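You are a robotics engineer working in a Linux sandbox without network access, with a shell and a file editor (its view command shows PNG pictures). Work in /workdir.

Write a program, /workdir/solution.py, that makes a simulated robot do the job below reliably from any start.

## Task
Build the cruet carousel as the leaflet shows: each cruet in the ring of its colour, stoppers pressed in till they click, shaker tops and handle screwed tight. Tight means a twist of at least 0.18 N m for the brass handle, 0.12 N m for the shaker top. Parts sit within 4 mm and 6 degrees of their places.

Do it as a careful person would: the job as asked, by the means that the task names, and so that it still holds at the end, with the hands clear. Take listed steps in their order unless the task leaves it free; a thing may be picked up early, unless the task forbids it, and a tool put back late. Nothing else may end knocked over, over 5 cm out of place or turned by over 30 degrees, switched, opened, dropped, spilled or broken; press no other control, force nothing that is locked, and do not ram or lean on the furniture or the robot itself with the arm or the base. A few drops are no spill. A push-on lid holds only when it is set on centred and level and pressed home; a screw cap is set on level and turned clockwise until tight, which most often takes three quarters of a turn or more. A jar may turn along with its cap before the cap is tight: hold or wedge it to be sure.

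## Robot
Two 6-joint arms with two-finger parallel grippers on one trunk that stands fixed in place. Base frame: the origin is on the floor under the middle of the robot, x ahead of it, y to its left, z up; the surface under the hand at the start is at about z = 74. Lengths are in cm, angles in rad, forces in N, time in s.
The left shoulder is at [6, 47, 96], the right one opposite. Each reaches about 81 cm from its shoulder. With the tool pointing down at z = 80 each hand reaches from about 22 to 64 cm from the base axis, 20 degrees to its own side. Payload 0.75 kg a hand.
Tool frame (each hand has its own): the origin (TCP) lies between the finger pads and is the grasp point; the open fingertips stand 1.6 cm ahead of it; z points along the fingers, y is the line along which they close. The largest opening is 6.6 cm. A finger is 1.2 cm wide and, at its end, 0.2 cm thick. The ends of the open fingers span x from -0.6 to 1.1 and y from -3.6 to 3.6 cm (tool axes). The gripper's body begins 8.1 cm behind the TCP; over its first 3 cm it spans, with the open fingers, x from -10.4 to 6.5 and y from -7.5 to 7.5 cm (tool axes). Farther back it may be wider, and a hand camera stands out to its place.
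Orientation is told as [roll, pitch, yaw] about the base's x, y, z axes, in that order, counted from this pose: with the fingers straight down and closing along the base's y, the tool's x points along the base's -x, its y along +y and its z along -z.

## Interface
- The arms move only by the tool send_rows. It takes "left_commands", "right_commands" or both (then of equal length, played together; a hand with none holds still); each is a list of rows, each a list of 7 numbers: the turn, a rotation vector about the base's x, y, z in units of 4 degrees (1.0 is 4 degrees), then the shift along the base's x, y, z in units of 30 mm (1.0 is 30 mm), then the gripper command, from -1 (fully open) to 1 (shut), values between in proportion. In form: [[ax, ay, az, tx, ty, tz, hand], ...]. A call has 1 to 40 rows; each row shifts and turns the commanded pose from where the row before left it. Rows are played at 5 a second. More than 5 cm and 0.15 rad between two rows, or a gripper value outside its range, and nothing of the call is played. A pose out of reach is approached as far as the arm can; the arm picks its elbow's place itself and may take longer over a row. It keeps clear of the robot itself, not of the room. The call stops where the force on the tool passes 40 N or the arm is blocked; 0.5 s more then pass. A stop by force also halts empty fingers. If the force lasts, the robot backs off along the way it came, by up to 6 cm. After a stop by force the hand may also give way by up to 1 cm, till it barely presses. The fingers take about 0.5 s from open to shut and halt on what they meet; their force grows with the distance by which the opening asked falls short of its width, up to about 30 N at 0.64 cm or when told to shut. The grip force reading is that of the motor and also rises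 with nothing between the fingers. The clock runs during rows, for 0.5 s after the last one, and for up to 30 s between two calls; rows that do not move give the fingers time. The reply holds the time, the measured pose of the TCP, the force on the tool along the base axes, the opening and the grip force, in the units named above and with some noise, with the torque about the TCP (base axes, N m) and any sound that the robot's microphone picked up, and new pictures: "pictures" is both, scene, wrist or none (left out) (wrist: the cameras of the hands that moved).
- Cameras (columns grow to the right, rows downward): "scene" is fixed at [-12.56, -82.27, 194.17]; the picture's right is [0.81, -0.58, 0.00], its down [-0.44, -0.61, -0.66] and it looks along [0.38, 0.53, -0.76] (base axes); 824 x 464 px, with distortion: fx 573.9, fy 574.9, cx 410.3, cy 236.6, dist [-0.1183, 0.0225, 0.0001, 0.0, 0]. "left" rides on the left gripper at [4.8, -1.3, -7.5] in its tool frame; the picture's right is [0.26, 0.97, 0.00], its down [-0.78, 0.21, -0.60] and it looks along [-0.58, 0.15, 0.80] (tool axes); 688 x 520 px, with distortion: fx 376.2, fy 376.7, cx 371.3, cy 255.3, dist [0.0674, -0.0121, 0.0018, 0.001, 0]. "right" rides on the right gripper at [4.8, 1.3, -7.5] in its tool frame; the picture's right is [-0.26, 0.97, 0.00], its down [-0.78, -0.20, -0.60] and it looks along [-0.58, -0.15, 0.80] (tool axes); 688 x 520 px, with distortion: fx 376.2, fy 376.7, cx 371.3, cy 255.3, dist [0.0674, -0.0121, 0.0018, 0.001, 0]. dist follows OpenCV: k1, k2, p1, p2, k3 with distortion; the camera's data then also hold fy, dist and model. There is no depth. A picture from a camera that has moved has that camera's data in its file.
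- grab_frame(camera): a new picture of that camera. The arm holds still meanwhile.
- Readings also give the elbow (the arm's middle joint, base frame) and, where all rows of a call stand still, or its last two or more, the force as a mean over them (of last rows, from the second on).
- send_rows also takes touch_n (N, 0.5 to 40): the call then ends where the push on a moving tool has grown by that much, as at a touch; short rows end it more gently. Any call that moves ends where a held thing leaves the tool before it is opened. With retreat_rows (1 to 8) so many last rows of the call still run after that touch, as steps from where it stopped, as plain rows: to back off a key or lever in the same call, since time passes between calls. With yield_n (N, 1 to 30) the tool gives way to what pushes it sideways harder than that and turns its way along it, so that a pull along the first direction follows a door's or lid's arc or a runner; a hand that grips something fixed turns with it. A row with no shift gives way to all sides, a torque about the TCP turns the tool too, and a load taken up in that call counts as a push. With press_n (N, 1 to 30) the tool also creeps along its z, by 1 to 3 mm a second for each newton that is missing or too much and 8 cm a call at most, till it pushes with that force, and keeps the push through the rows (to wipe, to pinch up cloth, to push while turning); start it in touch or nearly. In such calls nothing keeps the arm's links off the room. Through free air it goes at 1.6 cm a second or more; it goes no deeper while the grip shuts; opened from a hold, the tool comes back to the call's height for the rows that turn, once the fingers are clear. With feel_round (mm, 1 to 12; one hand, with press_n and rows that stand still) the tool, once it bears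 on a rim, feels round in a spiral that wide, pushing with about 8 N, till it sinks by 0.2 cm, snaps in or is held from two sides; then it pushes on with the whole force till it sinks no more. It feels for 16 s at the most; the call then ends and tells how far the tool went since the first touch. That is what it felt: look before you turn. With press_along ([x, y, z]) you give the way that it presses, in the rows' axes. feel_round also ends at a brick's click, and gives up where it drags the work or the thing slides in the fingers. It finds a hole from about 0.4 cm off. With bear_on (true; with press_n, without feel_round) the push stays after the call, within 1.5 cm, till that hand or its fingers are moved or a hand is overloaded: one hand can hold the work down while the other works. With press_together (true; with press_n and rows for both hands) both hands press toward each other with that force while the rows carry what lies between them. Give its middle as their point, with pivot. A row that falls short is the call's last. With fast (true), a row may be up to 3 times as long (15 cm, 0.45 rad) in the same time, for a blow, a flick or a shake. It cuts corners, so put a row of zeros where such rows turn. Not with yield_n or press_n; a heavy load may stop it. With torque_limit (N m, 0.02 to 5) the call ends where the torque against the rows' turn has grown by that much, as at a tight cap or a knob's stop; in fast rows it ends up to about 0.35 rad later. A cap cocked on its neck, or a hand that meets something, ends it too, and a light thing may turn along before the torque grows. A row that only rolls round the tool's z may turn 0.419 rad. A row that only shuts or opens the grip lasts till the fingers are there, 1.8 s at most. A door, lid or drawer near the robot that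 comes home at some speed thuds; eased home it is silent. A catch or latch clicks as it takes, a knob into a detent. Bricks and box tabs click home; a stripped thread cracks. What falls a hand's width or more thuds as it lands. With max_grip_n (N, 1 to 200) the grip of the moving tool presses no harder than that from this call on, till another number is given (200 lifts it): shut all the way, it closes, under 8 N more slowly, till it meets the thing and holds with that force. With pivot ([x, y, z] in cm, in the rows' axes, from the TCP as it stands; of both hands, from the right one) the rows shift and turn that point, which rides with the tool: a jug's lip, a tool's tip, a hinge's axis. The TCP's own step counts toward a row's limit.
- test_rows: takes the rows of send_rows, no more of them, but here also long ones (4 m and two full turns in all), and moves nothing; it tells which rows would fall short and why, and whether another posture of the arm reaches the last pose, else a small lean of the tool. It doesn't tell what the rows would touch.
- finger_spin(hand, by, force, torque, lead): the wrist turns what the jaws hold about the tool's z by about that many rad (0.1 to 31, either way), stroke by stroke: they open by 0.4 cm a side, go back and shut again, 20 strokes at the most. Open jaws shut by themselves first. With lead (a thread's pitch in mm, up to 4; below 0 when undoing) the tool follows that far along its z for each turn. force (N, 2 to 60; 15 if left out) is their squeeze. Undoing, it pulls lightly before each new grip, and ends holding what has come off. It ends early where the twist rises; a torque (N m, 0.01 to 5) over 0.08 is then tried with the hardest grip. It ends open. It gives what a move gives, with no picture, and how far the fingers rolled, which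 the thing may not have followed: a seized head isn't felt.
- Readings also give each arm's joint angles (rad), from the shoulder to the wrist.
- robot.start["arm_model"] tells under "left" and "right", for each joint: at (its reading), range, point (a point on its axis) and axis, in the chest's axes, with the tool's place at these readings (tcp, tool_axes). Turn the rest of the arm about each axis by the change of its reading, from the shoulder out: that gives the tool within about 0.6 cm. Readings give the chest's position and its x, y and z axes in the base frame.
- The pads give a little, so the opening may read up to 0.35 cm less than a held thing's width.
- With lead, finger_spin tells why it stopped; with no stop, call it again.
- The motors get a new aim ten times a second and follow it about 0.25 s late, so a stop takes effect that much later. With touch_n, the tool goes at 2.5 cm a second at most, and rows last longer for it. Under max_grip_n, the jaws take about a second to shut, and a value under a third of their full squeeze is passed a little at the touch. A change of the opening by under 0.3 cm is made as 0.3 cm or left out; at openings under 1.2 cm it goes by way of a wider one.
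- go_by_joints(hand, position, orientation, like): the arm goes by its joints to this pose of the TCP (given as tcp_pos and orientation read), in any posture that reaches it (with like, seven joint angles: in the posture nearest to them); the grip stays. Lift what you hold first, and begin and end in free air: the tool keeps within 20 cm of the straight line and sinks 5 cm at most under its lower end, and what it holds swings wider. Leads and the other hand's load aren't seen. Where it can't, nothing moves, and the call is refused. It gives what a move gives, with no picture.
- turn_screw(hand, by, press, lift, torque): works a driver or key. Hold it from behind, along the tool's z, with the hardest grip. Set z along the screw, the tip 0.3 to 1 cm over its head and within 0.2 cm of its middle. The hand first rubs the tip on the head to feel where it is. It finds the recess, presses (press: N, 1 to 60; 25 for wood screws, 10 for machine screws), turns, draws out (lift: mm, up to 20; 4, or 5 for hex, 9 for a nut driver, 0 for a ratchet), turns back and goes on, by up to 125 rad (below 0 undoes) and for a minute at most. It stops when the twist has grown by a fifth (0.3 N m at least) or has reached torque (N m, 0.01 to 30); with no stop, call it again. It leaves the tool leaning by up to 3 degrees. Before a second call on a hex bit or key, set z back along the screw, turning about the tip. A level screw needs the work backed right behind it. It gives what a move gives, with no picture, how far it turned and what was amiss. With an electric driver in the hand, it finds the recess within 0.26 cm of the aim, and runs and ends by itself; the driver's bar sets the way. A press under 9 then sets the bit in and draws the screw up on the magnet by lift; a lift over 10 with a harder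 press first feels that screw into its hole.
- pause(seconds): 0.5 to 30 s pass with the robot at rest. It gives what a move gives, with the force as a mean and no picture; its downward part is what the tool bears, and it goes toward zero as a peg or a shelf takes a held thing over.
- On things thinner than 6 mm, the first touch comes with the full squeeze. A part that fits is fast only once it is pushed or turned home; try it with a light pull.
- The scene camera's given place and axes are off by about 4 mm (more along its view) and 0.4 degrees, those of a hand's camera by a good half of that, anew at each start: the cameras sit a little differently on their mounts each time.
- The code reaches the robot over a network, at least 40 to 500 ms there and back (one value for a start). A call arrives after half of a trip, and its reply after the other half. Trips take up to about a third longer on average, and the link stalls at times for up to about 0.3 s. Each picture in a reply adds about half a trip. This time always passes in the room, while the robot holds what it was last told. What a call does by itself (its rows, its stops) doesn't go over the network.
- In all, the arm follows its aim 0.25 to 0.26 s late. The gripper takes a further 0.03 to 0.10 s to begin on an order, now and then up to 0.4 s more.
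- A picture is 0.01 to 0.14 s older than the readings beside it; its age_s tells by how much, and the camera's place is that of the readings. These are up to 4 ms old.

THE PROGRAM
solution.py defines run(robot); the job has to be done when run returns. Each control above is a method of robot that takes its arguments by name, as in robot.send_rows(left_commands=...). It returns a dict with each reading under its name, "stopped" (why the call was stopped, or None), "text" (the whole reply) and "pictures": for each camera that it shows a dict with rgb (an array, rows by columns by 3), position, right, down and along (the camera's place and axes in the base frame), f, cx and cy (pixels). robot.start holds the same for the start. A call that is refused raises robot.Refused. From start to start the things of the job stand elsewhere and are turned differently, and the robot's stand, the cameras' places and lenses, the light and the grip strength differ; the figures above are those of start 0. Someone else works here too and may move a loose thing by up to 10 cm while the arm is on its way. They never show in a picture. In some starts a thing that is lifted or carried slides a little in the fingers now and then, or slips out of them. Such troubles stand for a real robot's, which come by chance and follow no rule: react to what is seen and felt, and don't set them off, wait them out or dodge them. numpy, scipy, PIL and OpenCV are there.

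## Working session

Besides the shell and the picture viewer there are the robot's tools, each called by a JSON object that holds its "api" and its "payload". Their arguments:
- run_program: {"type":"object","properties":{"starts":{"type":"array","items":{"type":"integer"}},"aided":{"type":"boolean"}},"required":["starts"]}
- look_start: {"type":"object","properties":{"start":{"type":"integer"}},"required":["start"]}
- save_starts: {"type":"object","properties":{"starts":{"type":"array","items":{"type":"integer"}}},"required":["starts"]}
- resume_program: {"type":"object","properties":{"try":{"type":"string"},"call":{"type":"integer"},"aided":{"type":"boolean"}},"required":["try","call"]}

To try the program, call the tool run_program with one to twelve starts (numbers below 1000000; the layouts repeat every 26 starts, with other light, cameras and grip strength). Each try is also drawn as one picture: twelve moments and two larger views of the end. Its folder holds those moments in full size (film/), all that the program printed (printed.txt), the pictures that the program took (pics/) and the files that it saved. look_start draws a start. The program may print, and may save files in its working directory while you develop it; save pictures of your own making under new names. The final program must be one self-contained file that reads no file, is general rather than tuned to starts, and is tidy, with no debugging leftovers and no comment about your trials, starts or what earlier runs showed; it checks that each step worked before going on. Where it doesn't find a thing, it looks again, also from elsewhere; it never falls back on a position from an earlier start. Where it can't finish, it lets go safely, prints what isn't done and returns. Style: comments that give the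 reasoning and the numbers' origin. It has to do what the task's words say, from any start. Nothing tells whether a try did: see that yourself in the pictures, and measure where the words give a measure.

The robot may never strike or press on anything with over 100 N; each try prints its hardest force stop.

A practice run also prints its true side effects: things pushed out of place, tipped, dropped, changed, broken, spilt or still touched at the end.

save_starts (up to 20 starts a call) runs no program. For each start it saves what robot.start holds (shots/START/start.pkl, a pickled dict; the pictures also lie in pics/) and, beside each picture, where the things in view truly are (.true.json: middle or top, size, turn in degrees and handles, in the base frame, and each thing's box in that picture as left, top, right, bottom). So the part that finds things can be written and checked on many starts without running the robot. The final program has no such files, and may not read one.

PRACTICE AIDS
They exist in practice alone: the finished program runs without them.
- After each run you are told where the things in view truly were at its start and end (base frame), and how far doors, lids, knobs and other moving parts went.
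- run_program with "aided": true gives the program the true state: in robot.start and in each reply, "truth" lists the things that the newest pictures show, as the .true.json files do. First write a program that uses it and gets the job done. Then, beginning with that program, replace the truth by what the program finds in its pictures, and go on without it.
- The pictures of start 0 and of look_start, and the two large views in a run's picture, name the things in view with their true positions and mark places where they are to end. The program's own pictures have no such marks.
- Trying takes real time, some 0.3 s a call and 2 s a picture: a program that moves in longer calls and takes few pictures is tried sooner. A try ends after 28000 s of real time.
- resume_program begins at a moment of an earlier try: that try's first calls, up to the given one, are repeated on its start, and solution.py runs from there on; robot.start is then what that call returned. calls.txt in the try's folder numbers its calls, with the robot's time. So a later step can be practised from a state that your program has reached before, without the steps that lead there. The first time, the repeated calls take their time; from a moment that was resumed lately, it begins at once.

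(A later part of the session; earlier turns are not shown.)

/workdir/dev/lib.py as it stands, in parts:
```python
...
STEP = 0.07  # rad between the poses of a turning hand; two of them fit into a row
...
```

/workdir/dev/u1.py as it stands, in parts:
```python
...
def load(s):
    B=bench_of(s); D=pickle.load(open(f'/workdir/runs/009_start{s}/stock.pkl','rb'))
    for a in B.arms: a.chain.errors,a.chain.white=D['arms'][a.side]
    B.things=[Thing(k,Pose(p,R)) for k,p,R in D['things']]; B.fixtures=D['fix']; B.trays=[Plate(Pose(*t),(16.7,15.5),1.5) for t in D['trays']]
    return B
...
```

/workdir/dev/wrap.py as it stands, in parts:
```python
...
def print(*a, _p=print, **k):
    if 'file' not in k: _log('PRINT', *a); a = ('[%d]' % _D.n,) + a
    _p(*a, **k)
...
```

```bash
cd /workdir; cat src/m_turn.py
```

```text
STEP = 0.07  # rad between the poses of a turning hand; two of them fit into a row


class Stroke:
    """One grip's worth of turning: the hand's opening and pose at its start, and how far round centre it can go."""

    def __init__(self, merit=-math.inf, arm=None, thing=None, opening=None, start=None, centre=None, angle=0.0):
        self.merit, self.arm, self.thing, self.opening = merit, arm, thing, opening
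        self.start, self.centre, self.angle = start, centre, angle

    def poses(self):
        angles = np.linspace(0, self.angle, round(abs(self.angle) / STEP) + 1)
        return [swung(self.start, self.centre, angle) for angle in angles]


# A thread runs free, grows stiff over its last 30 degrees or so, and then stops dead.
#   pitch: cm a turn.
#   free: the angle (rad) that surely runs free, a little less than the thread's length gives.
#   twist: what the task asks for (N m).
#   push: N, downward. It keeps a shaker from spinning along in its ring while the thread runs free.
#   higher: the pads creep down under that push, so they start this much higher (cm).
#   stride: the steps between two readings of the twist, until it grows stiff.
Thread = collections.namedtuple("Thread", "pitch free twist push higher stride")
THREADS = {"handle": Thread(0.14, 26.0, 0.18, 2.0, 0.0, 6),
           "top": Thread(0.35, 8.4, 0.12, 7.0, 0.45, 3)}


class Wrench:
    """Turns a gripped part clockwise and feels when it is tight."""

    FRICTION = 0.035  # what the wrist reads while a thread runs free (N m); a reading scatters by as much
    PROOF = 0.3  # it is tight once a run of readings lies this much, in all, above the twist asked for

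    def __init__(self, thread, seat):
        self.thread, self.seat = thread, seat
        self.free, self.surplus = thread.free, 0.0

    def runs_free(self):
        return self.seat.turned < self.free

    def felt(self, arm):
        """The twist about the upright, from the last joint alone: the others' friction is far larger."""
        axis = arm.read_pose().R[:, 2]
        return float(np.dot(arm.reading("ft_torque"), axis) / axis[2]) - self.FRICTION

    def descent(self, steps):
        return self.thread.pitch * STEP * steps / (2 * math.pi)

    def note(self, steps):
        self.seat.turned += STEP * steps
        self.seat.proud = max(0.0, self.seat.proud - self.descent(steps))

    def turn(self, arm, poses):
        """One stroke through these poses. Tightening gets a stroke of its own, for the sake of a fresh grip."""
        height = arm.pose().p[2]
        poses = [Pose([*pose.p[:2], height - self.descent(k)], pose.R) for k, pose in enumerate(poses)]
        if self.runs_free():
            self.run_down(arm, poses)
        else:
            self.tighten(arm, poses)

    def run_down(self, arm, poses):
        steps = min(len(poses) - 1, math.ceil((self.free - self.seat.turned) / STEP))
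        if arm.bear(poses[steps % 2:steps + 1:2], -UP * self.thread.push, torque_limit=0.4):
            steps = int(np.argmin([np.linalg.norm(pose.R - arm.pose().R) for pose in poses]))
            self.free = 0.0  # the rest has to go by feel
        self.note(steps)

    def tighten(self, arm, poses):
        """Turns on by feel, till the part is tight, the poses are used up or the grip has given way."""
        done, steps = 0, 1
        # Fingers that lose their hold on the knurl's flats close a little.
        while steps and self.seat.loose and arm.opening > arm.width - 0.15:
            if arm.bear(poses[done + steps:done:-2][::-1], -UP * self.thread.push):
                return
            self.note(steps)
            twist = self.felt(arm)
            if done:  # the first step only takes up the play
                self.surplus = max(0.0, self.surplus + twist - self.thread.twist)
            self.seat.loose = self.surplus < self.PROOF
            done += steps
            steps = min(1 if twist > 0.06 or self.surplus else self.thread.stride, len(poses) - 1 - done)


class Turner(Hands):
    """Work on parts that are mounted: dragging, turning, screwing and pressing."""

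    def hover_over(self, arm, thing, poses, opening):
        """Takes a hand to above the first of its poses at a mounted part; returns how far a new look shifts that."""
        before = thing.pose.p
        self.bench.watch(arm, thing.middle(), poses[::8] + poses[-1:])
        arm.ask_opening(opening)
        self.bench.travel(arm, self.over(arm, poses[0]))
        views = self.bench.views(arm)
        # A hand that holds a shaker hides much of the carousel, and may have drawn the shaker aside.
        if not self.bench.holder:
            self.see_carousel(views)
        seat = self.carousel.seats.get(thing)
        if seat and seat.loose:
            if not (self.carousel.measure(views, thing, seat) and (self.bench.holder or seat.holds(thing))):
                self.carousel.arrange()  # the hand may hide it; if it has gone, the fingers will tell
            thing.pose.p[2] = seat.place(seat.proud)[2]  # the turns made tell this better than the pictures
        return thing.pose.p - before

    def drag(self, place):
        """Slides the bare foot over the table by its spindle."""
        foot = self.carousel.foot
        plan = self.bench.plan(foot, frames_at(place), 6.0)
        if not plan.sound():
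            raise Trouble("the foot is out of reach")
        arm, start, end = plan.arm, plan.take @ plan.grip, plan.put @ plan.grip
        shift = self.hover_over(arm, foot, [start, end], plan.opening)
        self.close_on(arm, "foot", start.shifted(shift), 30)
        hold = arm.pose().inverse() @ foot.pose
        way = [arm.chain.true_pose(q) for q in arm.way(arm.joints(), arm.must_reach(end), 0.7)]
        arm.bear(way, 7.0 * unit(end.p - start.p))  # the foot's friction, by how far the soft arm trails without this
        foot.pose.p = (arm.pose() @ hold).p
        self.carousel.arrange()
        self.let_go(arm)

    def spin_stroke(self, angle, things, spare=0.8):
        """The best grip on one of these things for spinning the rotor by as much of angle as can be."""
        bench, centre, best = self.bench, self.carousel.foot.pose.p, Stroke()
        angles = np.linspace(0, angle, round(abs(angle) / 0.1) + 1)
        for thing in things:
            posts, own, opening = bench.posts(thing), thing.posts(), open_for(thing.kind, spare)
            for lean, arm in itertools.product((0.0, 0.15, 0.3, 0.45, 0.6), bench.arms):
                grip = grip_pose(thing.kind, lean)
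                for start in [frame @ grip for frame in frames_at(thing.pose.p)]:
                    poses = list(itertools.takewhile(lambda pose: arm.reach_left(pose.shifted(UP * 4.0)) > 0.3,
                                                     (swung(start, centre, a) for a in angles)))
                    merit = abs(angles[len(poses) - 1]) - 1.5 * lean if poses else -math.inf
                    if merit > best.merit + 0.01 and arm.turns_through(poses):
                        clear = hand_gap(start, [opening], posts, own)
                        merit += min(0.0, 3.0 * (clear - 0.7))
                        if merit > best.merit and clear > 0.4:
                            best = Stroke(merit, arm, thing, opening, start, centre, angles[len(poses) - 1])
        return best

    def carry(self, stroke, push):
        """Grips a part that spins with the rotor and takes it through a stroke, bearing down on it by push (N)."""
        arm, thing = stroke.arm, stroke.thing
        shift = self.hover_over(arm, thing, stroke.poses(), stroke.opening)
        # A little higher than for lifting: fingertips that bear on the cage would brake it.
        stroke.start, stroke.centre = stroke.start.shifted(shift + UP * 0.1), self.carousel.foot.pose.p
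        self.close_on(arm, thing.kind, stroke.start, 30)
        stroke.start.p[2] = arm.pose().p[2]  # a hand that has come down too far must not lift the part
        arm.bear(stroke.poses(), -UP * push)
        self.carousel.arrange(stroke.angle)
        self.let_go(arm)
        self.see_carousel(self.bench.views(arm))

    def spin(self, angle, slack):
        """Spins the rotor by an angle, give or take slack: by its hub, or by a cruet on it."""
        carousel = self.carousel
        goal = carousel.spin() + angle
        grips = [part for part in carousel.seats if part is carousel.rotor or part.kind in CRUETS]
        for _ in range(5):
            angle = wrap(goal - carousel.spin())
            stroke = self.spin_stroke(angle, grips) if abs(angle) > slack else Stroke()
            if abs(stroke.angle) < 0.2:
                return
            # The hand strays by up to a centimetre on the way round; a push keeps a cruet down in its ring.
            self.carry(stroke, 6.0 if stroke.thing.kind in CRUETS else 0.0)

    def settle(self, cruet):
        """Rights a cruet that leans in its ring: the flat pads set it straight, and a push takes it down."""
        stroke = self.spin_stroke(0.0, [cruet], 1.3)
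        if stroke.arm is None:
            raise Trouble("there is no room to right the %s" % cruet.kind)
        self.carry(stroke, 10.0)
        self.carousel.seats[cruet].loose = False

    def screw_stroke(self, thing):
        """The longest clockwise stroke with the least lean."""
        bench, best = self.bench, Stroke()
        posts, own, opening = bench.posts(thing), thing.posts(), GRIPS[thing.kind][0] + RELEASE
        arms = [arm for arm in bench.arms if arm is not bench.holder]
        for lean, arm in itertools.product((0.0, 0.1, 0.2, 0.3, 0.45, 0.6), arms):
            # It is gripped on the wrist's own axis, which then does nearly all the turning.
            grip = grip_pose(thing.kind, lean, 0.05).shifted(UP * THREADS[thing.kind].higher)
            yaws = arm.bearing(thing.pose.p) - np.arange(-26, 27) * 0.1
            poses = [Pose(thing.pose.p, turn(UP * yaw)) @ grip for yaw in yaws]
            # Over a long turn the wrist drifts by a centimetre, and the elbow must not come straight.
            free = [arm.reach_left(pose.shifted(UP * 2.0)) > 0.9 and arm.joints_for(pose) is not None
                    and hand_gap(pose, [opening], posts, own) > 0.4 for pose in poses]
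            for ok, run in itertools.groupby(zip(free, poses), lambda pair: pair[0]):
                run = [pose for _, pose in run]
                angle = 0.1 * (len(run) - 1)
                merit = min(angle, 3.0) + 0.02 * angle - 3.0 * lean + 0.02 * min(arm.reach_left(run[0]), 5.0)
                if ok and angle > 0.45 and merit > best.merit:
                    best = Stroke(merit, arm, thing, opening, run[0], thing.pose.p, -angle)
        return best

    def side_hold(self, top):
        """The best way for a level hand to hold the shaker under a top that the other reaches: (merit, arm, pose)."""
        bench, shaker, best = self.bench, self.carousel.seats[top].host, (-math.inf, None, None)
        # The fingers lie midway between the ring and the top, their tips 1.1 cm past the shaker's axis.
        R = attitude(0.0, LEVEL)
        grip = Pose(UP * 2.7 - R @ [PAD_X, 0.0, TIP_Z - 1.1], R)
        posts, opening = bench.posts(shaker, top), open_for(shaker.kind, 1.0)
        for arm, frame in itertools.product(bench.arms, frames_at(shaker.pose.p)):
            pose = frame @ grip
            q = arm.joints_for(pose, -1.0)
            if q is not None:
                clear = min(hand_gap(pose.shifted(UP * up), [opening], posts) for up in (0.0, 3.0))
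                # Along a radius, the rotor gives way to whichever finger touches first.
                inward = pose.R[:, 2] @ unit((self.carousel.foot.pose.p - shaker.pose.p) * [1, 1, 0])
                # Beyond 56 cm the other hand has to lean, which shortens its strokes.
                far = max(0.0, bench.other(arm).distance(shaker.pose.p) - 56.0)
                merit = inward + 5.0 * min(clear - 0.4, 0.0) - 0.1 * abs(q[3]) - 0.15 * far
                best = max(best, (merit, arm, pose), key=lambda b: b[0])
        return best

    def present(self, top):
        """Spins the rotor to where one hand can best turn a top, and the other hold its shaker."""
        def merit(angle):
            with self.carousel.spun(angle):
                return self.side_hold(top)[0] - 0.25 * (angle != 0) - 0.02 * abs(angle)

        self.spin(max(np.arange(-12, 12) * math.pi / 12, key=merit), 0.22)

    def hold_shaker(self, top):
        """A shaker would spin in its ring before its top is tight, so one hand holds it from the side."""
        bench, seat = self.bench, self.carousel.seats[top]
        self.present(top)
        merit, arm, pose = self.side_hold(top)
        if merit < -1.0:
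            raise Trouble("there is no room to hold the %s shaker" % seat.host.kind)
        bench.park(bench.other(arm))
        arm.ask_opening(open_for(seat.host.kind, 1.0))
        bench.park(arm, -1.0)
        bench.observer = None
        bench.travel(arm, self.over(arm, pose))
        self.close_on(arm, seat.host.kind, pose, 200)
        arm.relax()
        bench.holder = arm

    def withdraw(self, arm):
        """Takes the level hand away. The other, which works over it, has to leave first."""
        self.bench.park(self.bench.other(arm))
        self.bench.holder = None
        self.let_go(arm)
        self.bench.park(arm)

    def screw(self, thing):
        """Turns a part down its thread, stroke by stroke, till it is tight."""
        bench, seat = self.bench, self.carousel.seats[thing]
        wrench = Wrench(THREADS[thing.kind], seat)
        limit, strokes = seat.turned + 2.5 * wrench.free, 0

        def needs_hold():
            return thing.kind == "top" and not (wrench.runs_free() or bench.holder)

        if thing.kind == "top" and wrench.runs_free():
            self.present(thing)
        while seat.loose:
            strokes += 1
            if seat.turned > limit or strokes > 25:
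                raise Trouble("the %s does not get tight" % thing.kind)
            if needs_hold():
                self.hold_shaker(thing)
            stroke = self.screw_stroke(thing)
            if stroke.arm is None:
                raise Trouble("there is no room to turn the %s" % thing.kind)
            poses = stroke.poses()
            shift = self.hover_over(stroke.arm, thing, poses, stroke.opening)
            poses = [pose.shifted(shift) for pose in poses]
            self.close_on(stroke.arm, thing.kind, poses[0], 200)
            wrench.turn(stroke.arm, poses)
            self.let_go(stroke.arm)
            if needs_hold():  # the rotor drifts by up to a centimetre in a stroke, which the holder has to know
                self.see_carousel(bench.views(stroke.arm))
        seat.proud = 0.0
        if bench.holder:
            self.withdraw(bench.holder)

    def press(self, thing):
        """Presses a stopper in with the tips of the shut fingers, harder and harder till it clicks."""
        bench, link, best = self.bench, self.bench.link, (-math.inf, None, None)
        for lean, arm in itertools.product((0.0, 0.15, 0.3, 0.45, 0.6), bench.arms):
            R = attitude(0.0, lean)  # a leaning tip bears on its corner
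            grip = Pose(UP * thing.height - R @ [PAD_X + min(3.0 * lean, 0.6), 0.0, TIP_Z], R)
            merit, frame = best_stance(arm, frames_at(thing.pose.p), grip, [0.0], bench.posts(thing), None, 3.0)
            if merit - lean > best[0]:
                best = (merit - lean, arm, frame @ grip)
        _, arm, goal = best
        if arm and not link.clicked:  # it may have clicked as it was set in
            goal = goal.shifted(self.hover_over(arm, thing, [goal], 4.0))
            arm.shut(30)
            arm.line_up(goal.shifted(UP * 0.4), 0.15)
            for force in (10.0, 15.0, 20.0, 25.0):
                if link.clicked or arm.bear([goal], -UP * force):
                    break
            arm.relax()
            bench.rise(arm)
        if not link.clicked:
            raise Trouble("the stopper has not clicked")
        seat = self.carousel.seats[thing]
        link.clicked, seat.loose, seat.proud = False, False, 0.0
```

```bash
cd /workdir/dev; W=170 ./lg 035.89 300 420 | grep -v " fit " | grep -E "bear|turn|screw|shut|measure handle|push"
```

```text
 304 516.5 .measure handle True off [ 0.1 -0.1 7.8] tilt 0.2
 304 516.5 >screw handle[43.25 5.01 82.42]
 304 516.5 >screw_stroke handle[43.25 5.01 82.42]
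 304 516.5 <screw_stroke stroke(3.13 l handle -5.20 [43.24 5.06 88.22]/0.00) 
 309 527.9 .measure handle True off [ 0.2 -0.2 7.1] tilt 0.4
 310 529.5 .push L miss [ 0.3 -1.1 -4.9] F [ 11.9 -13.1 1.1] z 91.81
 311 531.1 .push L miss [-0.9 0.7 0.1] F [ 11.4 -12.6 0.5] z 88.81
 312 532.0 .push L miss [0.3 0.2 3.3] F [-0.1 -1.4 2. ] z 88.31
 313 533.2 .push L miss [0.4 0.3 3.1] F [-0.3 1. 1.6] z 88.31
 314 534.1 .shut w 2.51 grip 30.0
 316 546.9 .bear L miss [-0.3 -0.6 -0.4] F [ 7.1 -9.7 8.6] n 38 f 2 w 2.51 tw 0.062
 316 546.9 .turn turned 5.18 surplus 0.00 loose True
 319 550.4 >screw_stroke handle[43.31 4.99 82.51]
 319 550.4 <screw_stroke stroke(2.79 l handle -3.00 [43.3 4.99 88.36]/0.10) 
 324 566.0 .measure handle True off [ 0. -0.4 6.5] tilt 0.3
 325 567.4 .push L miss [ 0.9 0.7 -7.3] F [ 4.1 -5. -1.8] z 91.75
 326 568.9 .push L miss [0.4 0.1 2.1] F [ 10.7 -12.3 -1. ] z 88.75
 327 570.3 .push L miss [ 0.3 -1.2 5.3] F [-6.3 6.5 -0.5] z 88.25
 328 571.3 .push L miss [-1.4 -0.9 1.3] F [-3.3 2.9 1.8] z 88.25
 329 572.3 .shut w 2.51 grip 30.0
 330 578.0 .bear L miss [ 1. 0.3 -0.5] F [-10.6 9.4 -0.7] n 22 f 2 w 2.55 tw -0.010
 330 578.0 .turn turned 8.19 surplus 0.00 loose True
 333 581.5 >screw_stroke handle[43.32 4.95 82.39]
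 333 581.5 <screw_stroke stroke(2.79 l handle -3.00 [43.31 4.95 88.25]/0.10) 
 336 588.5 .measure handle True off [ 0.1 -0.3 5.8] tilt 0.4
 337 590.5 .push L miss [-1.3 -0.4 -7.4] F [ 10.5 -14. 0.4] z 91.68
 338 591.9 .push L miss [-0.9 1.3 0.2] F [ 10.9 -12.9 -0.7] z 88.68
 339 592.9 .push L miss [0.7 0.6 5.6] F [-7.7 8.2 0.6] z 88.18
 340 593.9 .push L miss [-0. -0.9 0.2] F [-7. 7.2 -0.2] z 88.18
 341 594.9 .shut w 2.51 grip 29.6
 342 600.7 .bear L miss [ 0.5 -0.2 -0.4] F [-11.5 9.9 1.5] n 22 f 2 w 2.51 tw -0.040
 342 600.7 .turn turned 11.20 surplus 0.00 loose True
 345 604.2 >screw_stroke handle[43.3 4.96 82.33]
 345 604.2 <screw_stroke stroke(2.79 l handle -3.00 [43.29 4.95 88.18]/0.10) 
 348 611.1 .measure handle True off [-0.1 -0.4 5.5] tilt 0.3
 349 613.0 .push L miss [-0.3 -0.4 0.4] F [ 11.7 -13.5 0.5] z 91.62
 350 615.1 .push L miss [-0.8 0.2 0.3] F [ 7.6 -7.3 1.1] z 88.62
 351 616.1 .push L miss [-0.5 -0.4 2.6] F [-8.3 10. -1.1] z 88.12
 352 616.8 .push L miss [-0. -0.9 2.9] F [ 0.8 -1.9 2. ] z 88.12
 353 617.8 .shut w 2.51 grip 29.7
 354 623.6 .bear L miss [ 0.8 0.3 -0.4] F [-10.5 8.5 0. ] n 22 f 2 w 2.55 tw -0.062
 354 623.6 .turn turned 14.21 surplus 0.00 loose True
 357 626.9 >screw_stroke handle[43.31 4.93 82.27]
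 357 626.9 <screw_stroke stroke(2.79 l handle -3.00 [43.3 4.92 88.12]/0.10) 
 360 633.8 .measure handle True off [-0. -0.4 5.1] tilt 0.2
 361 635.8 .push L miss [-0.9 0.8 -7.9] F [ 11.3 -12.9 0.6] z 91.54
 362 637.2 .push L miss [0.3 1.6 1.4] F [ 10.2 -11.7 -0.7] z 88.54
 363 638.6 .push L miss [0.5 1. 2.2] F [-8.3 9.1 -0.6] z 88.04
 364 639.5 .push L miss [-0.8 0.2 2. ] F [-8. 9.2 -0.7] z 88.04
 365 640.5 .shut w 2.51 grip 30.2
 366 646.7 .bear L miss [ 0.9 0.4 -0.3] F [-10.4 8.6 -1.1] n 22 f 2 w 2.51 tw -0.056
 366 646.7 .turn turned 17.22 surplus 0.00 loose True
 369 650.2 >screw_stroke handle[43.32 4.95 82.18]
 369 650.2 <screw_stroke stroke(2.79 l handle -3.00 [43.31 4.94 88.04]/0.10) 
 372 657.1 .measure handle True off [ 0. -0.4 4. ] tilt 0.3
 373 659.2 .push L miss [-2. -0.2 -7.4] F [ 11.2 -13.2 1.2] z 91.48
 374 660.8 .push L miss [-1.4 -0. 1.1] F [ 7.8 -8.9 -0.6] z 88.48
 375 662.1 .push L miss [-1.1 1. 0.7] F [-4.5 4.2 0.1] z 87.98
 376 663.1 .shut w 2.51 grip 29.8
 377 668.9 .bear L miss [0.1 0.4 0. ] F [-8.6 6.4 -3.2] n 22 f 2 w 2.51 tw -0.058
 377 668.9 .turn turned 20.23 surplus 0.00 loose True
 380 672.4 >screw_stroke handle[43.3 4.93 82.12]
 380 672.4 <screw_stroke stroke(3.13 l handle -5.20 [43.29 4.98 87.92]/0.00) 
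 383 681.0 .measure handle True off [ 0.2 -0.3 2.9] tilt 0.4
 384 683.4 .push L miss [1.1 2.2 0.3] F [ 11.1 -11.4 -0.3] z 88.33
 385 684.3 .push L miss [-0.5 0.5 3.8] F [ 0.1 -0.8 2.1] z 87.83
 386 685.3 .push L miss [ 0.8 -0.8 1.1] F [-8.8 9.2 -0.4] z 87.83
 387 686.3 .shut w 2.51 grip 29.5
 389 697.2 .bear L miss [ 0.6 -1. -0.9] F [ 0.9 -0.5 5.9] n 38 f 2 w 2.51 tw 0.050
 389 697.2 .turn turned 25.41 surplus 0.00 loose True
 392 700.7 >screw_stroke handle[43.24 5.01 82.03]
 392 700.7 <screw_stroke stroke(3.14 l handle -5.20 [43.23 5.05 87.83]/0.00) 
 396 710.8 .measure handle True off [ 0.4 -0.3 1.9] tilt 0.3
 397 713.2 .push L miss [1.6 2. 0.2] F [ 12. -11.5 -0.3] z 88.21
 398 714.1 .push L miss [-1.3 0.6 3.7] F [-5.1 6.1 0. ] z 87.71
 399 715.1 .push L miss [-0.1 -1.2 2.1] F [-4.3 5.5 1. ] z 87.71
 400 716.1 .shut w 2.51 grip 30.3
 401 718.4 .bear L miss [-0.6 -1.1 -0.1] F [-2.6 -0.8 3.6] n 5 f 2 w 2.51 tw 0.026
 401 718.4 .turn turned 26.04 surplus 0.00 loose True
 404 722.0 >screw_stroke handle[43.27 4.98 81.91]
 404 722.0 <screw_stroke stroke(3.14 l handle -5.20 [43.26 5.03 87.71]/0.00) 
 407 724.2 .measure handle True off [ 0.2 -0.3 1.6] tilt 0.4
 408 726.3 .push L miss [-1.3 -0.1 1.1] F [ 10.9 -11. -0.2] z 88.22
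 409 727.6 .push L miss [-1.8 -0.9 2.2] F [0.8 0. 2.9] z 87.72
 410 728.4 .push L miss [0.7 1.7 2. ] F [-8.9 9. -1.2] z 87.72
 411 729.4 .shut w 2.51 grip 30.5
 412 731.0 .bear L miss [ 0.1 1. -0.1] F [-6.3 5.4 3.3] n 1 f 2 w 2.51 tw 0.078
 413 732.9 .bear L miss [0.7 1.2 0.1] F [-6.4 4.6 3.3] n 3 f 2 w 2.51 tw -0.012
 414 734.9 .bear L miss [1.1 0.9 0. ] F [-8.2 8.4 0.3] n 3 f 2 w 2.51 tw 0.029
 415 736.9 .bear L miss [1.3 0.6 0.3] F [ -5.3 5.3 -10.2] n 3 f 2 w 2.51 tw 0.084
 416 738.8 .bear L miss [ 1.3 -0.2 0.2] F [ -6.8 5.8 -10.5] n 3 f 2 w 2.51 tw 0.063
 417 740.8 .bear L miss [ 1.3 -0.8 0.3] F [ -6.1 5.1 -10.2] n 3 f 2 w 2.51 tw 0.036
 418 742.7 .bear L miss [ 0.8 -1.3 0.3] F [-2.9 0.5 -7.6] n 3 f 2 w 2.51 tw 0.036
 419 744.7 .bear L miss [ 0.4 -1.4 0.4] F [-2.3 1.7 -7.3] n 3 f 2 w 2.51 tw 0.024
 420 746.7 .bear L miss [ 0.2 -1.4 0.8] F [ 2.8 -6.6 -2.2] n 3 f 2 w 2.51 tw 0.010
```

```bash
cd /workdir/dev; for d in ../runs/03[235]_*; do echo -n "$(basename $d) "; awk '/>screw handle/{f=1} f&&/\.turn /{a=a" "$5; s=$7} /== STEP/{if(f&&a!=""){print a, "surplus", s; exit}}' $d/log.txt; done; tail -5 ../runs/035_start89/calls.txt
```

```text
032_start55  5.18 10.36 15.54 19.11 24.29 29.47 34.65 39.06 surplus 0.35
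032_start57  2.17 4.34 6.51 8.68 10.85 13.02 15.19 17.36 19.53 21.70 23.87 26.04 28.21 30.59 32.97 35.14 37.66 38.71 38.99 surplus 0.34
032_start59  2.80 5.81 8.82 14.00 19.18 24.36 26.04 31.22 36.40 36.82 surplus 0.45
032_start60  2.59 5.18 7.77 10.36 13.09 15.89 18.69 21.49 24.29 26.04 28.84 31.64 34.44 37.45 38.57 surplus 0.31
032_start61  1.82 3.64 5.46 7.28 9.10 10.92 12.81 14.70 16.73 18.76 20.79 22.82 24.85 26.04 28.07 30.24 32.41 34.58 36.75 38.92 41.09 41.30 surplus 0.31
032_start62  5.18 10.36 15.54 20.72 25.90 26.04 31.22 36.40 36.54 surplus 0.32
032_start63  5.18 10.36 15.54 20.72 25.90 26.04 31.22 36.40 surplus 0.50
032_start64  5.18 10.36 15.54 20.72 25.90 26.04 31.22 36.40 38.92 surplus 0.55
032_start66  2.80 5.39 7.98 10.78 13.58 16.59 19.60 24.78 26.04 31.22 36.40 39.06 surplus 0.32
032_start71  2.38 4.76 7.14 9.52 11.90 14.07 16.24 18.41 20.58 22.75 24.92 26.04 28.21 30.38 32.55 35.14 37.73 38.43 surplus 0.34
033_start101  5.18 10.36 15.54 20.72 25.90 26.04 31.22 36.40 38.85 surplus 0.51
033_start103  5.18 10.36 15.54 20.72 25.90 26.04 31.22 36.40 36.68 surplus 0.49
033_start78  5.18 10.36 15.54 20.72 25.90 26.04 31.22 36.40 36.54 surplus 0.43
033_start80  5.18 10.36 15.54 20.72 25.90 26.04 31.22 36.40 36.54 surplus 0.50
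033_start82  5.18 10.36 15.54 20.72 25.90 26.04 31.22 36.40 38.85 surplus 0.52
033_start93  3.01 8.19 13.37 18.55 23.73 26.04 31.22 36.40 38.99 surplus 0.32
033_start95  5.18 10.36 15.54 20.72 25.90 26.04 31.22 36.40 38.85 surplus 0.39
033_start96  5.18 10.36 15.54 20.72 25.90 26.04 31.22 36.40 38.78 surplus 0.36
033_start98  5.18 10.36 15.54 20.72 25.90 26.04 31.22 36.40 surplus 0.52
033_start99  5.18 10.36 15.54 20.72 25.90 26.04 31.22 36.40 38.85 surplus 0.41
035_start27  5.18 10.36 15.54 20.72 25.90 26.04 31.22 36.40 38.64 surplus 0.43
035_start32  5.18 10.36 15.54 20.72 25.90 26.04 31.22 36.40 38.78 surplus 0.40
035_start39  5.18 10.36 15.54 20.72 25.90 26.04 31.22 36.40 38.85 surplus 0.35
035_start42  5.18 10.36 15.54 20.72 25.90 26.04 31.22 36.40 38.57 surplus 0.31
035_start48  5.18 10.36 15.54 20.72 25.90 26.04 31.22 36.40 38.43 surplus 0.31
035_start50  5.18 10.36 15.54 20.72 25.90 26.04 31.22 36.40 38.92 surplus 0.45
035_start72  5.18 10.36 15.54 20.72 25.90 26.04 31.22 36.40 38.78 surplus 0.42
035_start89  5.18 8.19 11.20 14.21 17.22 20.23 25.41 26.04 31.22 36.40 36.68 surplus 0.54
035_start93  2.59 5.39 8.40 11.20 14.21 17.22 20.23 23.24 26.25 29.26 34.44 38.57 surplus 0.38
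035_start95  5.18 10.36 15.54 20.72 25.90 26.04 31.22 36.40 38.78 surplus 0.33
937 1700.4 s send_rows
938 1701.2 s send_rows
939 1704.2 s send_rows
940 1705.3 s send_rows
941 1706.1 s send_rows
```

```bash
cd /workdir/dev; for d in ../runs/03[235]_*; do echo "$(basename $d) "; awk '/>screw handle/{f=1} f&&/\.bear /{t=t" "$NF} f&&/\.turn /{ if ($5>30) print "    ", t, "|", $5; t=""; a=1} /== STEP/{if(f&&a){exit}}' $d/log.txt; done | sed 's/0\.\([0-9][0-9]\)[0-9]/.\1/g' | cut -c1-260
```

```text
032_start55 
      .01 -.01 .02 .02 .07 .01 .07 .05 .04 .01 .06 .02 .03 .03 | 34.65
      .04 .00 .02 .07 .03 .06 .06 .05 .05 .11 .12 .13 .19 .25 .22 .26 .35 .33 | 39.06
032_start57 
      -.07 -.02 -.05 -.05 -.00 -.06 -.08 | 30.59
      -.06 -.09 -.10 -.09 -.02 -.08 -.07 | 32.97
      -.02 -.07 -.07 -.08 -.07 -.05 | 35.14
      -.02 -.13 -.12 -.09 -.06 -.02 .12 | 37.66
      .06 .10 .21 .21 .36 .18 .20 .19 .32 .13 | 38.71
      .23 .27 .32 .26 | 38.99
032_start59 
      .07 .06 .07 .04 .04 .06 .03 -.01 .03 .05 .02 .03 .04 .11 | 31.22
      .04 .03 .04 .02 .01 .07 .07 .04 .03 .07 .08 .01 .08 .09 | 36.40
      .15 .13 .25 .33 .35 .37 | 36.82
032_start60 
      -.00 -.00 -.00 -.02 -.01 -.02 -.03 -.02 | 31.64
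      .08 .04 .00 -.03 -.02 .00 -.02 -.04 | 34.44
      -.00 -.01 .01 -.02 -.03 -.04 .02 .01 | 37.45
      .05 .03 .29 .33 .29 .25 | 38.57
032_start61 
      -.00 -.06 -.07 -.11 -.13 -.15 | 30.24
      -.04 -.12 -.16 -.14 -.13 -.08 | 32.41
      .01 -.06 -.04 -.12 -.12 -.04 | 34.58
      -.03 -.13 -.10 -.17 -.09 -.14 | 36.75
      .00 -.10 -.05 .00 .06 .11 | 38.92
      .17 .22 .18 .22 .17 .12 .11 .07 .17 .13 .13 .16 .18 .18 .20 .09 .11 .18 .24 .23 .21 | 41.09
      .32 .38 .32 | 41.30
032_start62 
      .05 .04 .04 .02 .03 .05 .04 .08 .06 .02 .02 .03 .05 .07 | 31.22
      .06 .04 .06 .04 .05 .04 .04 .08 .03 .08 .02 .05 .28 .37 | 36.40
      .33 .31 | 36.54
032_start63 
      .06 .03 .01 .06 .03 .05 .05 .06 .03 .05 .05 .04 .04 .02 | 31.22
      .05 .05 .03 .02 .07 .01 .04 .05 .05 .04 .05 .07 .49 .43 | 36.40
032_start64 
      -.00 .03 -.01 .06 .03 .07 .03 .07 .05 .03 .06 .06 .04 .03 | 31.22
      .05 .05 .03 .01 .06 .08 .06 .06 .07 .06 .03 .06 .02 -.00 | 36.40
      -.01 .00 .05 .11 .04 .19 .19 .21 .21 .20 .21 .21 .19 .28 .39 .51 | 38.92
032_start66 
      .05 .04 .04 .05 .04 .02 .06 .04 .05 .07 .06 .02 .06 .04 | 31.22
      .04 .01 .05 .04 .03 .06 .04 .05 .02 .02 .07 .05 .05 .04 | 36.40
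      .00 .01 .02 .06 .10 .10 .08 .26 .28 .19 .22 .27 .37 | 39.06
032_start71 
      .01 -.02 -.03 -.03 -.06 -.03 | 30.38
      -.01 -.05 -.07 .00 -.10 -.09 | 32.55
      .05 -.10 -.10 -.07 -.11 -.09 -.11 | 35.14
      -.01 -.07 -.05 -.10 -.04 .02 .21 | 37.73
      .14 .22 .24 .23 .27 .18 .18 .24 .28 .39 | 38.43
033_start101 
      -.01 .05 .02 .03 -.01 .08 .07 .07 .03 .05 .07 .04 .04 .03 | 31.22
      .06 .00 .05 .05 .01 .02 .03 .04 .07 .03 .03 .02 -.00 .00 | 36.40
      .01 .05 .08 .13 .03 .18 .13 .20 .26 .28 .23 .26 .23 .31 .43 | 38.85
033_start103 
      -.03 .02 .04 .03 .02 -.01 .05 .01 .05 .05 .02 .02 .04 .05 | 31.22
      .02 .01 -.01 .01 .07 .05 .01 .07 .02 .07 .07 .07 .17 .28 | 36.40
      .22 .30 .34 .41 | 36.68
033_start78 
      .02 .01 .03 -.01 .05 .11 .08 .03 .04 .04 .05 -.02 .08 .00 | 31.22
      .00 -.00 -.02 -.01 .09 .08 .08 .07 .03 .07 .04 .03 .01 .40 | 36.40
      .32 .46 | 36.54
033_start80 
      .01 .02 .03 .04 .07 .05 .08 .04 .04 .09 .03 .08 .07 .01 | 31.22
      .01 .04 .00 .02 .07 .04 .04 .08 .04 .07 .11 -.02 .06 .42 | 36.40
      .38 .49 | 36.54
033_start82 
      .05 .00 .04 .03 .06 .06 .05 .06 .05 .03 .02 .02 .03 .03 | 31.22
      .01 -.01 .01 .04 .11 .03 .00 .04 .03 .04 .03 .03 .01 .04 | 36.40
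      .00 .00 .01 .07 .11 .12 .06 .30 .41 .45 | 38.85
033_start93 
      .06 .04 .04 .03 .06 .01 .07 .02 .01 .05 .04 .08 .02 .02 | 31.22
      .03 .02 .03 .09 .05 .05 .04 .02 .05 -.01 .02 .06 .01 -.00 | 36.40
      .01 -.00 .03 -.00 .06 .12 .11 .18 .18 .26 .33 .35 | 38.99
033_start95 
      .02 .05 .04 .03 .03 .06 .05 .02 .06 .07 .04 .05 .02 .04 | 31.22
      .04 .04 .03 .06 .07 .07 .05 .04 .01 .03 .05 .08 .03 -.00 | 36.40
      -.00 .01 .02 .02 .08 .13 .17 .22 .32 .47 | 38.85
033_start96 
      .00 .02 .01 .02 .02 .06 .03 .04 .02 .05 .06 .08 .03 -.01 | 31.22
      .01 -.00 .01 .04 .06 .05 .04 .05 .04 .04 .05 .09 .06 .02 | 36.40
      .01 -.02 .01 .02 .12 .09 .29 .31 .38 | 38.78
033_start98 
      .02 .02 .01 .02 .05 .06 .05 .04 .04 .05 .05 .04 .02 -.02 | 31.22
      .07 .06 .03 -.00 .09 .02 .01 .02 .01 .01 .07 .04 .48 .47 | 36.40
033_start99 
      .03 .04 .02 .05 .01 .05 .03 .06 .00 .05 .07 .02 .04 .01 | 31.22
      -.00 .06 .00 .03 .00 .06 .06 .04 .08 .02 .06 .04 .02 .04 | 36.40
      .05 .03 .05 .07 .08 .14 .23 .25 .32 .45 | 38.85
035_start27 
      .01 .04 -.00 .03 .05 .01 .03 .01 .04 .08 .09 .04 .03 .01 | 31.22
      .00 .06 .05 -.01 .07 .05 .05 .01 .03 .06 .04 .04 .03 -.00 | 36.40
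      .05 .00 .08 .09 .10 .10 .13 .14 .14 .16 .15 .12 .17 .26 .35 .32 .35 | 38.64
035_start32 
      .09 .02 -.01 .02 .06 .04 .07 .06 .00 .07 .01 .02 .05 .04 | 31.22
      .06 .04 .01 .06 .05 .03 .07 .05 .05 .02 .07 .01 .04 .03 | 36.40
      .06 .01 .06 .06 .08 .16 .31 .32 .40 | 38.78
035_start39 
      .04 .04 .01 .02 .04 .01 .07 .05 .05 .05 .05 .06 .01 .04 | 31.22
      -.00 .00 .06 -.01 .02 .05 .03 .03 .04 .00 .03 .04 .04 .02 | 36.40
      .03 .04 .01 .06 .12 .14 .19 .18 .22 .16 .19 .20 .30 .37 .31 | 38.85
035_start42 
      .03 -.00 .01 .00 .01 .04 .04 .04 .03 .07 .05 .04 .04 .04 | 31.22
      .06 .06 .06 .06 .04 .05 .05 .07 .06 .02 .08 .04 .00 .03 | 36.40
      .04 .01 .08 .01 .12 .18 .18 .24 .36 .31 .24 | 38.57
035_start48 
      .02 .00 .01 .05 .07 .04 .02 .03 .08 .04 .05 .04 .06 .04 | 31.22
      .07 .05 .00 .00 .04 .05 .07 .03 .07 .03 .01 .04 .01 .03 | 36.40
      .02 .02 .01 .06 .14 .22 .24 .34 .35 | 38.43
035_start50 
      .00 .01 .05 -.03 .04 .03 .02 .04 .04 .05 .04 .06 .05 .05 | 31.22
      .03 .02 .01 -.00 .05 .06 .00 -.00 .04 .05 .00 .07 .03 .03 | 36.40
      .05 .02 .04 .01 .07 .20 .22 .25 .25 .40 .38 | 38.92
035_start72 
      .03 .03 .06 .03 .00 -.00 .06 .03 .05 .04 .06 .09 .03 -.00 | 31.22
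      .01 .03 .00 .00 .04 .01 .05 .05 .10 .07 .04 .03 .02 .02 | 36.40
      .00 -.02 .01 .05 .13 .18 .22 .17 .21 .17 .18 .27 .33 .44 | 38.78
035_start89 
      .07 -.01 .02 .08 .06 .03 .03 .02 .01 .02 .01 .03 .04 .02 | 31.22
      .03 .01 -.00 .02 .03 .01 .02 .07 -.01 .03 .07 -.00 .13 .21 | 36.40
      .24 .34 .38 .46 | 36.68
035_start93 
      .00 .01 .07 .06 .03 .07 .01 .04 .05 .01 .05 .03 .08 .06 | 34.44
      .00 .04 .05 .07 .05 .06 .04 .09 .11 .11 .09 .21 .32 .48 | 38.57
035_start95 
      .05 .05 .05 .03 .09 .07 .04 .07 .01 .06 .02 .02 .02 .01 | 31.22
      .08 .05 .04 .04 .04 .05 .04 .05 .05 .04 .02 -.00 .04 .04 | 36.40
      .09 .05 .03 .08 .11 .14 .11 .16 .21 .22 .33 .33 .23 .26 | 38.78
```

```bash
cd /workdir/dev; cat > z16.py <<'E'
import pickle,glob,sys,re,numpy as np,os
def calls(d):
    out=[]
    with open(d+'/calls.pkl','rb') as f:
        while True:
            try: out.append(pickle.load(f))
            except EOFError: return out
for d in sorted(sum([glob.glob('/workdir/runs/%s*'%a) for a in sys.argv[1:]],[])):
    L=open(d+'/log.txt').read().splitlines()
    a=[i for i,l in enumerate(L) if '>screw handle' in l]
    if not a: continue
    a=a[0]; b=next(i for i in range(a,len(L)) if '== STEP' in L[i])
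    n0,n1=int(L[a].split()[0]),int(L[b].split()[0])
    arms=''.join(re.search(r'stroke\(\S+ (\w)',l).group(1) for l in L[a:b] if '<screw_stroke' in l)
    tot=[l.split()[4] for l in L[a:b] if '.turn ' in l][-1]
    s=[]
    for n,name,k,r in calls(d):
        if n0-3<=n<=n1+12 and r.get('truth'):
            T={t['name']:t for t in r['truth']} if isinstance(r['truth'][0],dict) and 'name' in r['truth'][0] else None
            if T is None: print(r['truth'][0]); sys.exit()
            if 'brass handle' in T:
                h=T['brass handle']; e=(h.get('middle')[2],h.get('turn_deg',h.get('turn')))
                if not s or s[-1]!=e: s.append(e)
    print(os.path.basename(d),arms,tot,s)
E
PYTHONPATH=.:$PYTHONPATH python z16.py 035 | cut -c1-330
```

```text
035_start27 lllllllll 38.64 []
035_start32 rrrrrrrrr 38.78 []Traceback (most recent call last):
  File "/workdir/dev/z16.py", line 22, in <module>
    h=T['brass handle']; e=(h.get('middle')[2],h.get('turn_deg',h.get('turn')))
                            ~~~~~~~~~~~~~~~^^^
TypeError: 'NoneType' object is not subscriptable
```

```bash
cd /workdir/dev; cat tr.py; cat > /tmp/q.py <<'E'
import sys; sys.argv=['x']
exec(open('z16.py').read().split('for d in sorted')[0])
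C=calls('/workdir/runs/035_start39')
k=0
for n,name,kk,r in C:
    for t in r.get('truth') or []:
        if t['name']=='brass handle' and k<3: print(n,t); k+=1
print(C[-1][3].keys())
E
PYTHONPATH=.:$PYTHONPATH python /tmp/q.py
```

```text
from v import *
R=Run(sys.argv[1].replace('.','_start')); C=R.calls(); a,b=int(sys.argv[2]),int(sys.argv[3]); last=None
for n in range(a,b+1):
    if n in C and C[n][1]=='grab_frame' and C[n][3].get('truth'):
        T=C[n][3]['truth']; T=T['things'] if isinstance(T,dict) else T
        o=' '.join('%s%s/%s'%(t['name'].split()[-1][:4] if 'shaker' not in t['name'].split()[-1] else t['name'][:4],t['centre'],[v for k,v in t.items() if 'turn' in k or 'yaw' in k][0]) for t in T if any(k in t['name'] for k in sys.argv[4:]) and t['centre'][2]>float(os.environ.get('Z',0)))
        if o and o!=last: print(n,o)
        last=o or last
3 {'name': 'brass handle', 'centre': [58.8, 37.8, 77.6], 'size': [2.6, 2.6, 6.3], 'yaw': -152.0, 'tilt': 0, 'foot_top_z': [74.5, 80.8]}
4 {'name': 'brass handle', 'centre': [58.8, 37.8, 77.6], 'size': [2.6, 2.6, 6.3], 'yaw': -152.0, 'tilt': 0, 'foot_top_z': [74.5, 80.8]}
5 {'name': 'brass handle', 'centre': [58.8, 37.8, 77.6], 'size': [2.6, 2.6, 6.3], 'yaw': -152.0, 'tilt': 0, 'foot_top_z': [74.5, 80.8]}
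dict_keys(['stopped', 'text', 't', 'left_tcp_pos', 'left_orientation', 'left_wrist_force', 'left_mean force', 'left_ft_torque', 'left_grip_width', 'left_finger_force', 'left_joint angles', 'left_elbow', 'right_tcp_pos', 'right_orientation', 'right_wrist_force', 'right_mean force', 'right_ft_torque', 'right_grip_width', 'right_finger_force', 'right_joint angles', 'right_elbow', "right joints allow a turn about the tool's z of", 'chest position', 'chest axes', 'truth'])
```

```bash
cd /workdir/dev; sed -i "s/h=T\['brass handle'\]; e=.*/h=T['brass handle']; e=(h['centre'][2],int(h['yaw']))/" z16.py; PYTHONPATH=.:$PYTHONPATH python z16.py 032 033 035 | sed 's/, /,/g' | cut -c1-300
```

```text
032_start55 llllllll 39.06 []
032_start57 rrrrrrrrrrrrrrrrrrr 38.99 [(85.6,-179),(85.6,55),(85.5,-70),(85.5,-71),(85.5,161),(85.5,160),(85.5,159),(85.4,32),(85.4,31),(85.4,29),(85.4,-96),(85.4,-97),(85.3,137),(85.3,136),(85.3,135),(85.3,8),(85.3,7),(85.3,-118),(85.3,-119),(85.2,115),(85.2,114),(85.2,-13),(85.1,-138),(85.1,-141),
032_start59 rrrrrrrrrr 36.82 []
032_start60 rrrrrrrrrrrrrrr 38.57 []
032_start61 rrrrrrrrrrrrrrrrrrrrrr 41.30 []
032_start62 lllllllll 36.54 []
032_start63 llllllll 36.40 [(85.6,-135),(85.6,-134),(85.5,-64),(85.5,-73),(85.5,-72),(85.4,0),(85.4,-8),(85.4,-7),(85.3,58),(85.2,122),(85.1,-177),(85.1,-176),(85.1,177),(85.1,173),(85.1,149),(85.1,125),(85.1,101),(85.1,77),(85.0,53),(85.0,29),(85.0,5),(85.0,-19),(85.0,-43),(85.0,-67),(85.0,-91),(85
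032_start64 rrrrrrrrr 38.92 [(85.6,-50)]
032_start66 rrrrrrrrrrrr 39.06 []
032_start71 rrrrrrrrrrrrrrrrrr 38.43 []
033_start101 rrrrrrrrr 38.85 []
033_start103 rrrrrrrrr 36.68 []
033_start78 rrrrrrrrr 36.54 [(85.2,-133),(85.1,-72),(85.1,-80),(85.1,-84),(85.1,-109),(85.1,-133),(85.1,-157),(85.1,180),(85.0,156),(85.0,152),(85.0,128),(85.0,104),(85.0,80),(85.0,56),(85.0,32),(85.0,8),(85.0,-16),(85.0,-15),(85.0,-19),(85.0,-43),(85.0,-67),(85.0,-91),(85.0,-115),(85.0,-119),(84.9,
033_start80 rrrrrrrrr 36.54 []
033_start82 rrrrrrrrr 38.85 [(85.6,-141)]
033_start93 rrrrrrrrr 38.99 []
033_start95 rrrrrrrrr 38.85 []
033_start96 lllllllll 38.78 []
033_start98 rrrrrrrr 36.40 []
033_start99 lllllllll 38.85 []
035_start27 lllllllll 38.64 []
035_start32 rrrrrrrrr 38.78 []
035_start39 lllllllll 38.85 [(85.6,163),(85.6,164),(85.5,-125),(85.5,-134),(85.4,-63),(85.4,-71),(85.4,-70),(85.3,0),(85.3,-8),(85.3,-7),(85.2,62),(85.2,54),(85.2,53),(85.2,55),(85.1,117),(85.1,119),(85.1,111),(85.1,113),(85.1,109),(85.1,85),(85.1,60),(85.1,36),(85.1,12),(85.1,-11),(85.0,-36),(85.0,
035_start42 rrrrrrrrr 38.57 []
035_start48 rrrrrrrrr 38.43 []
035_start50 rrrrrrrrr 38.92 [(85.6,60),(85.5,132),(85.5,124),(85.5,127),(85.4,-162),(85.4,-170),(85.4,-167),(85.3,-103),(85.3,-102),(85.2,-31),(85.2,-39),(85.2,-38),(85.1,26),(85.1,25),(85.1,30),(85.1,22),(85.1,23),(85.1,19),(85.1,-6),(85.1,-30),(85.1,-55),(85.1,-78),(85.1,-103),(85.0,-127),(85.0,-1
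035_start72 rrrrrrrrr 38.78 []
035_start89 lllllllllll 36.68 []
035_start93 lrrrrrrrrrrr 38.57 []
035_start95 rrrrrrrrr 38.78 []
```

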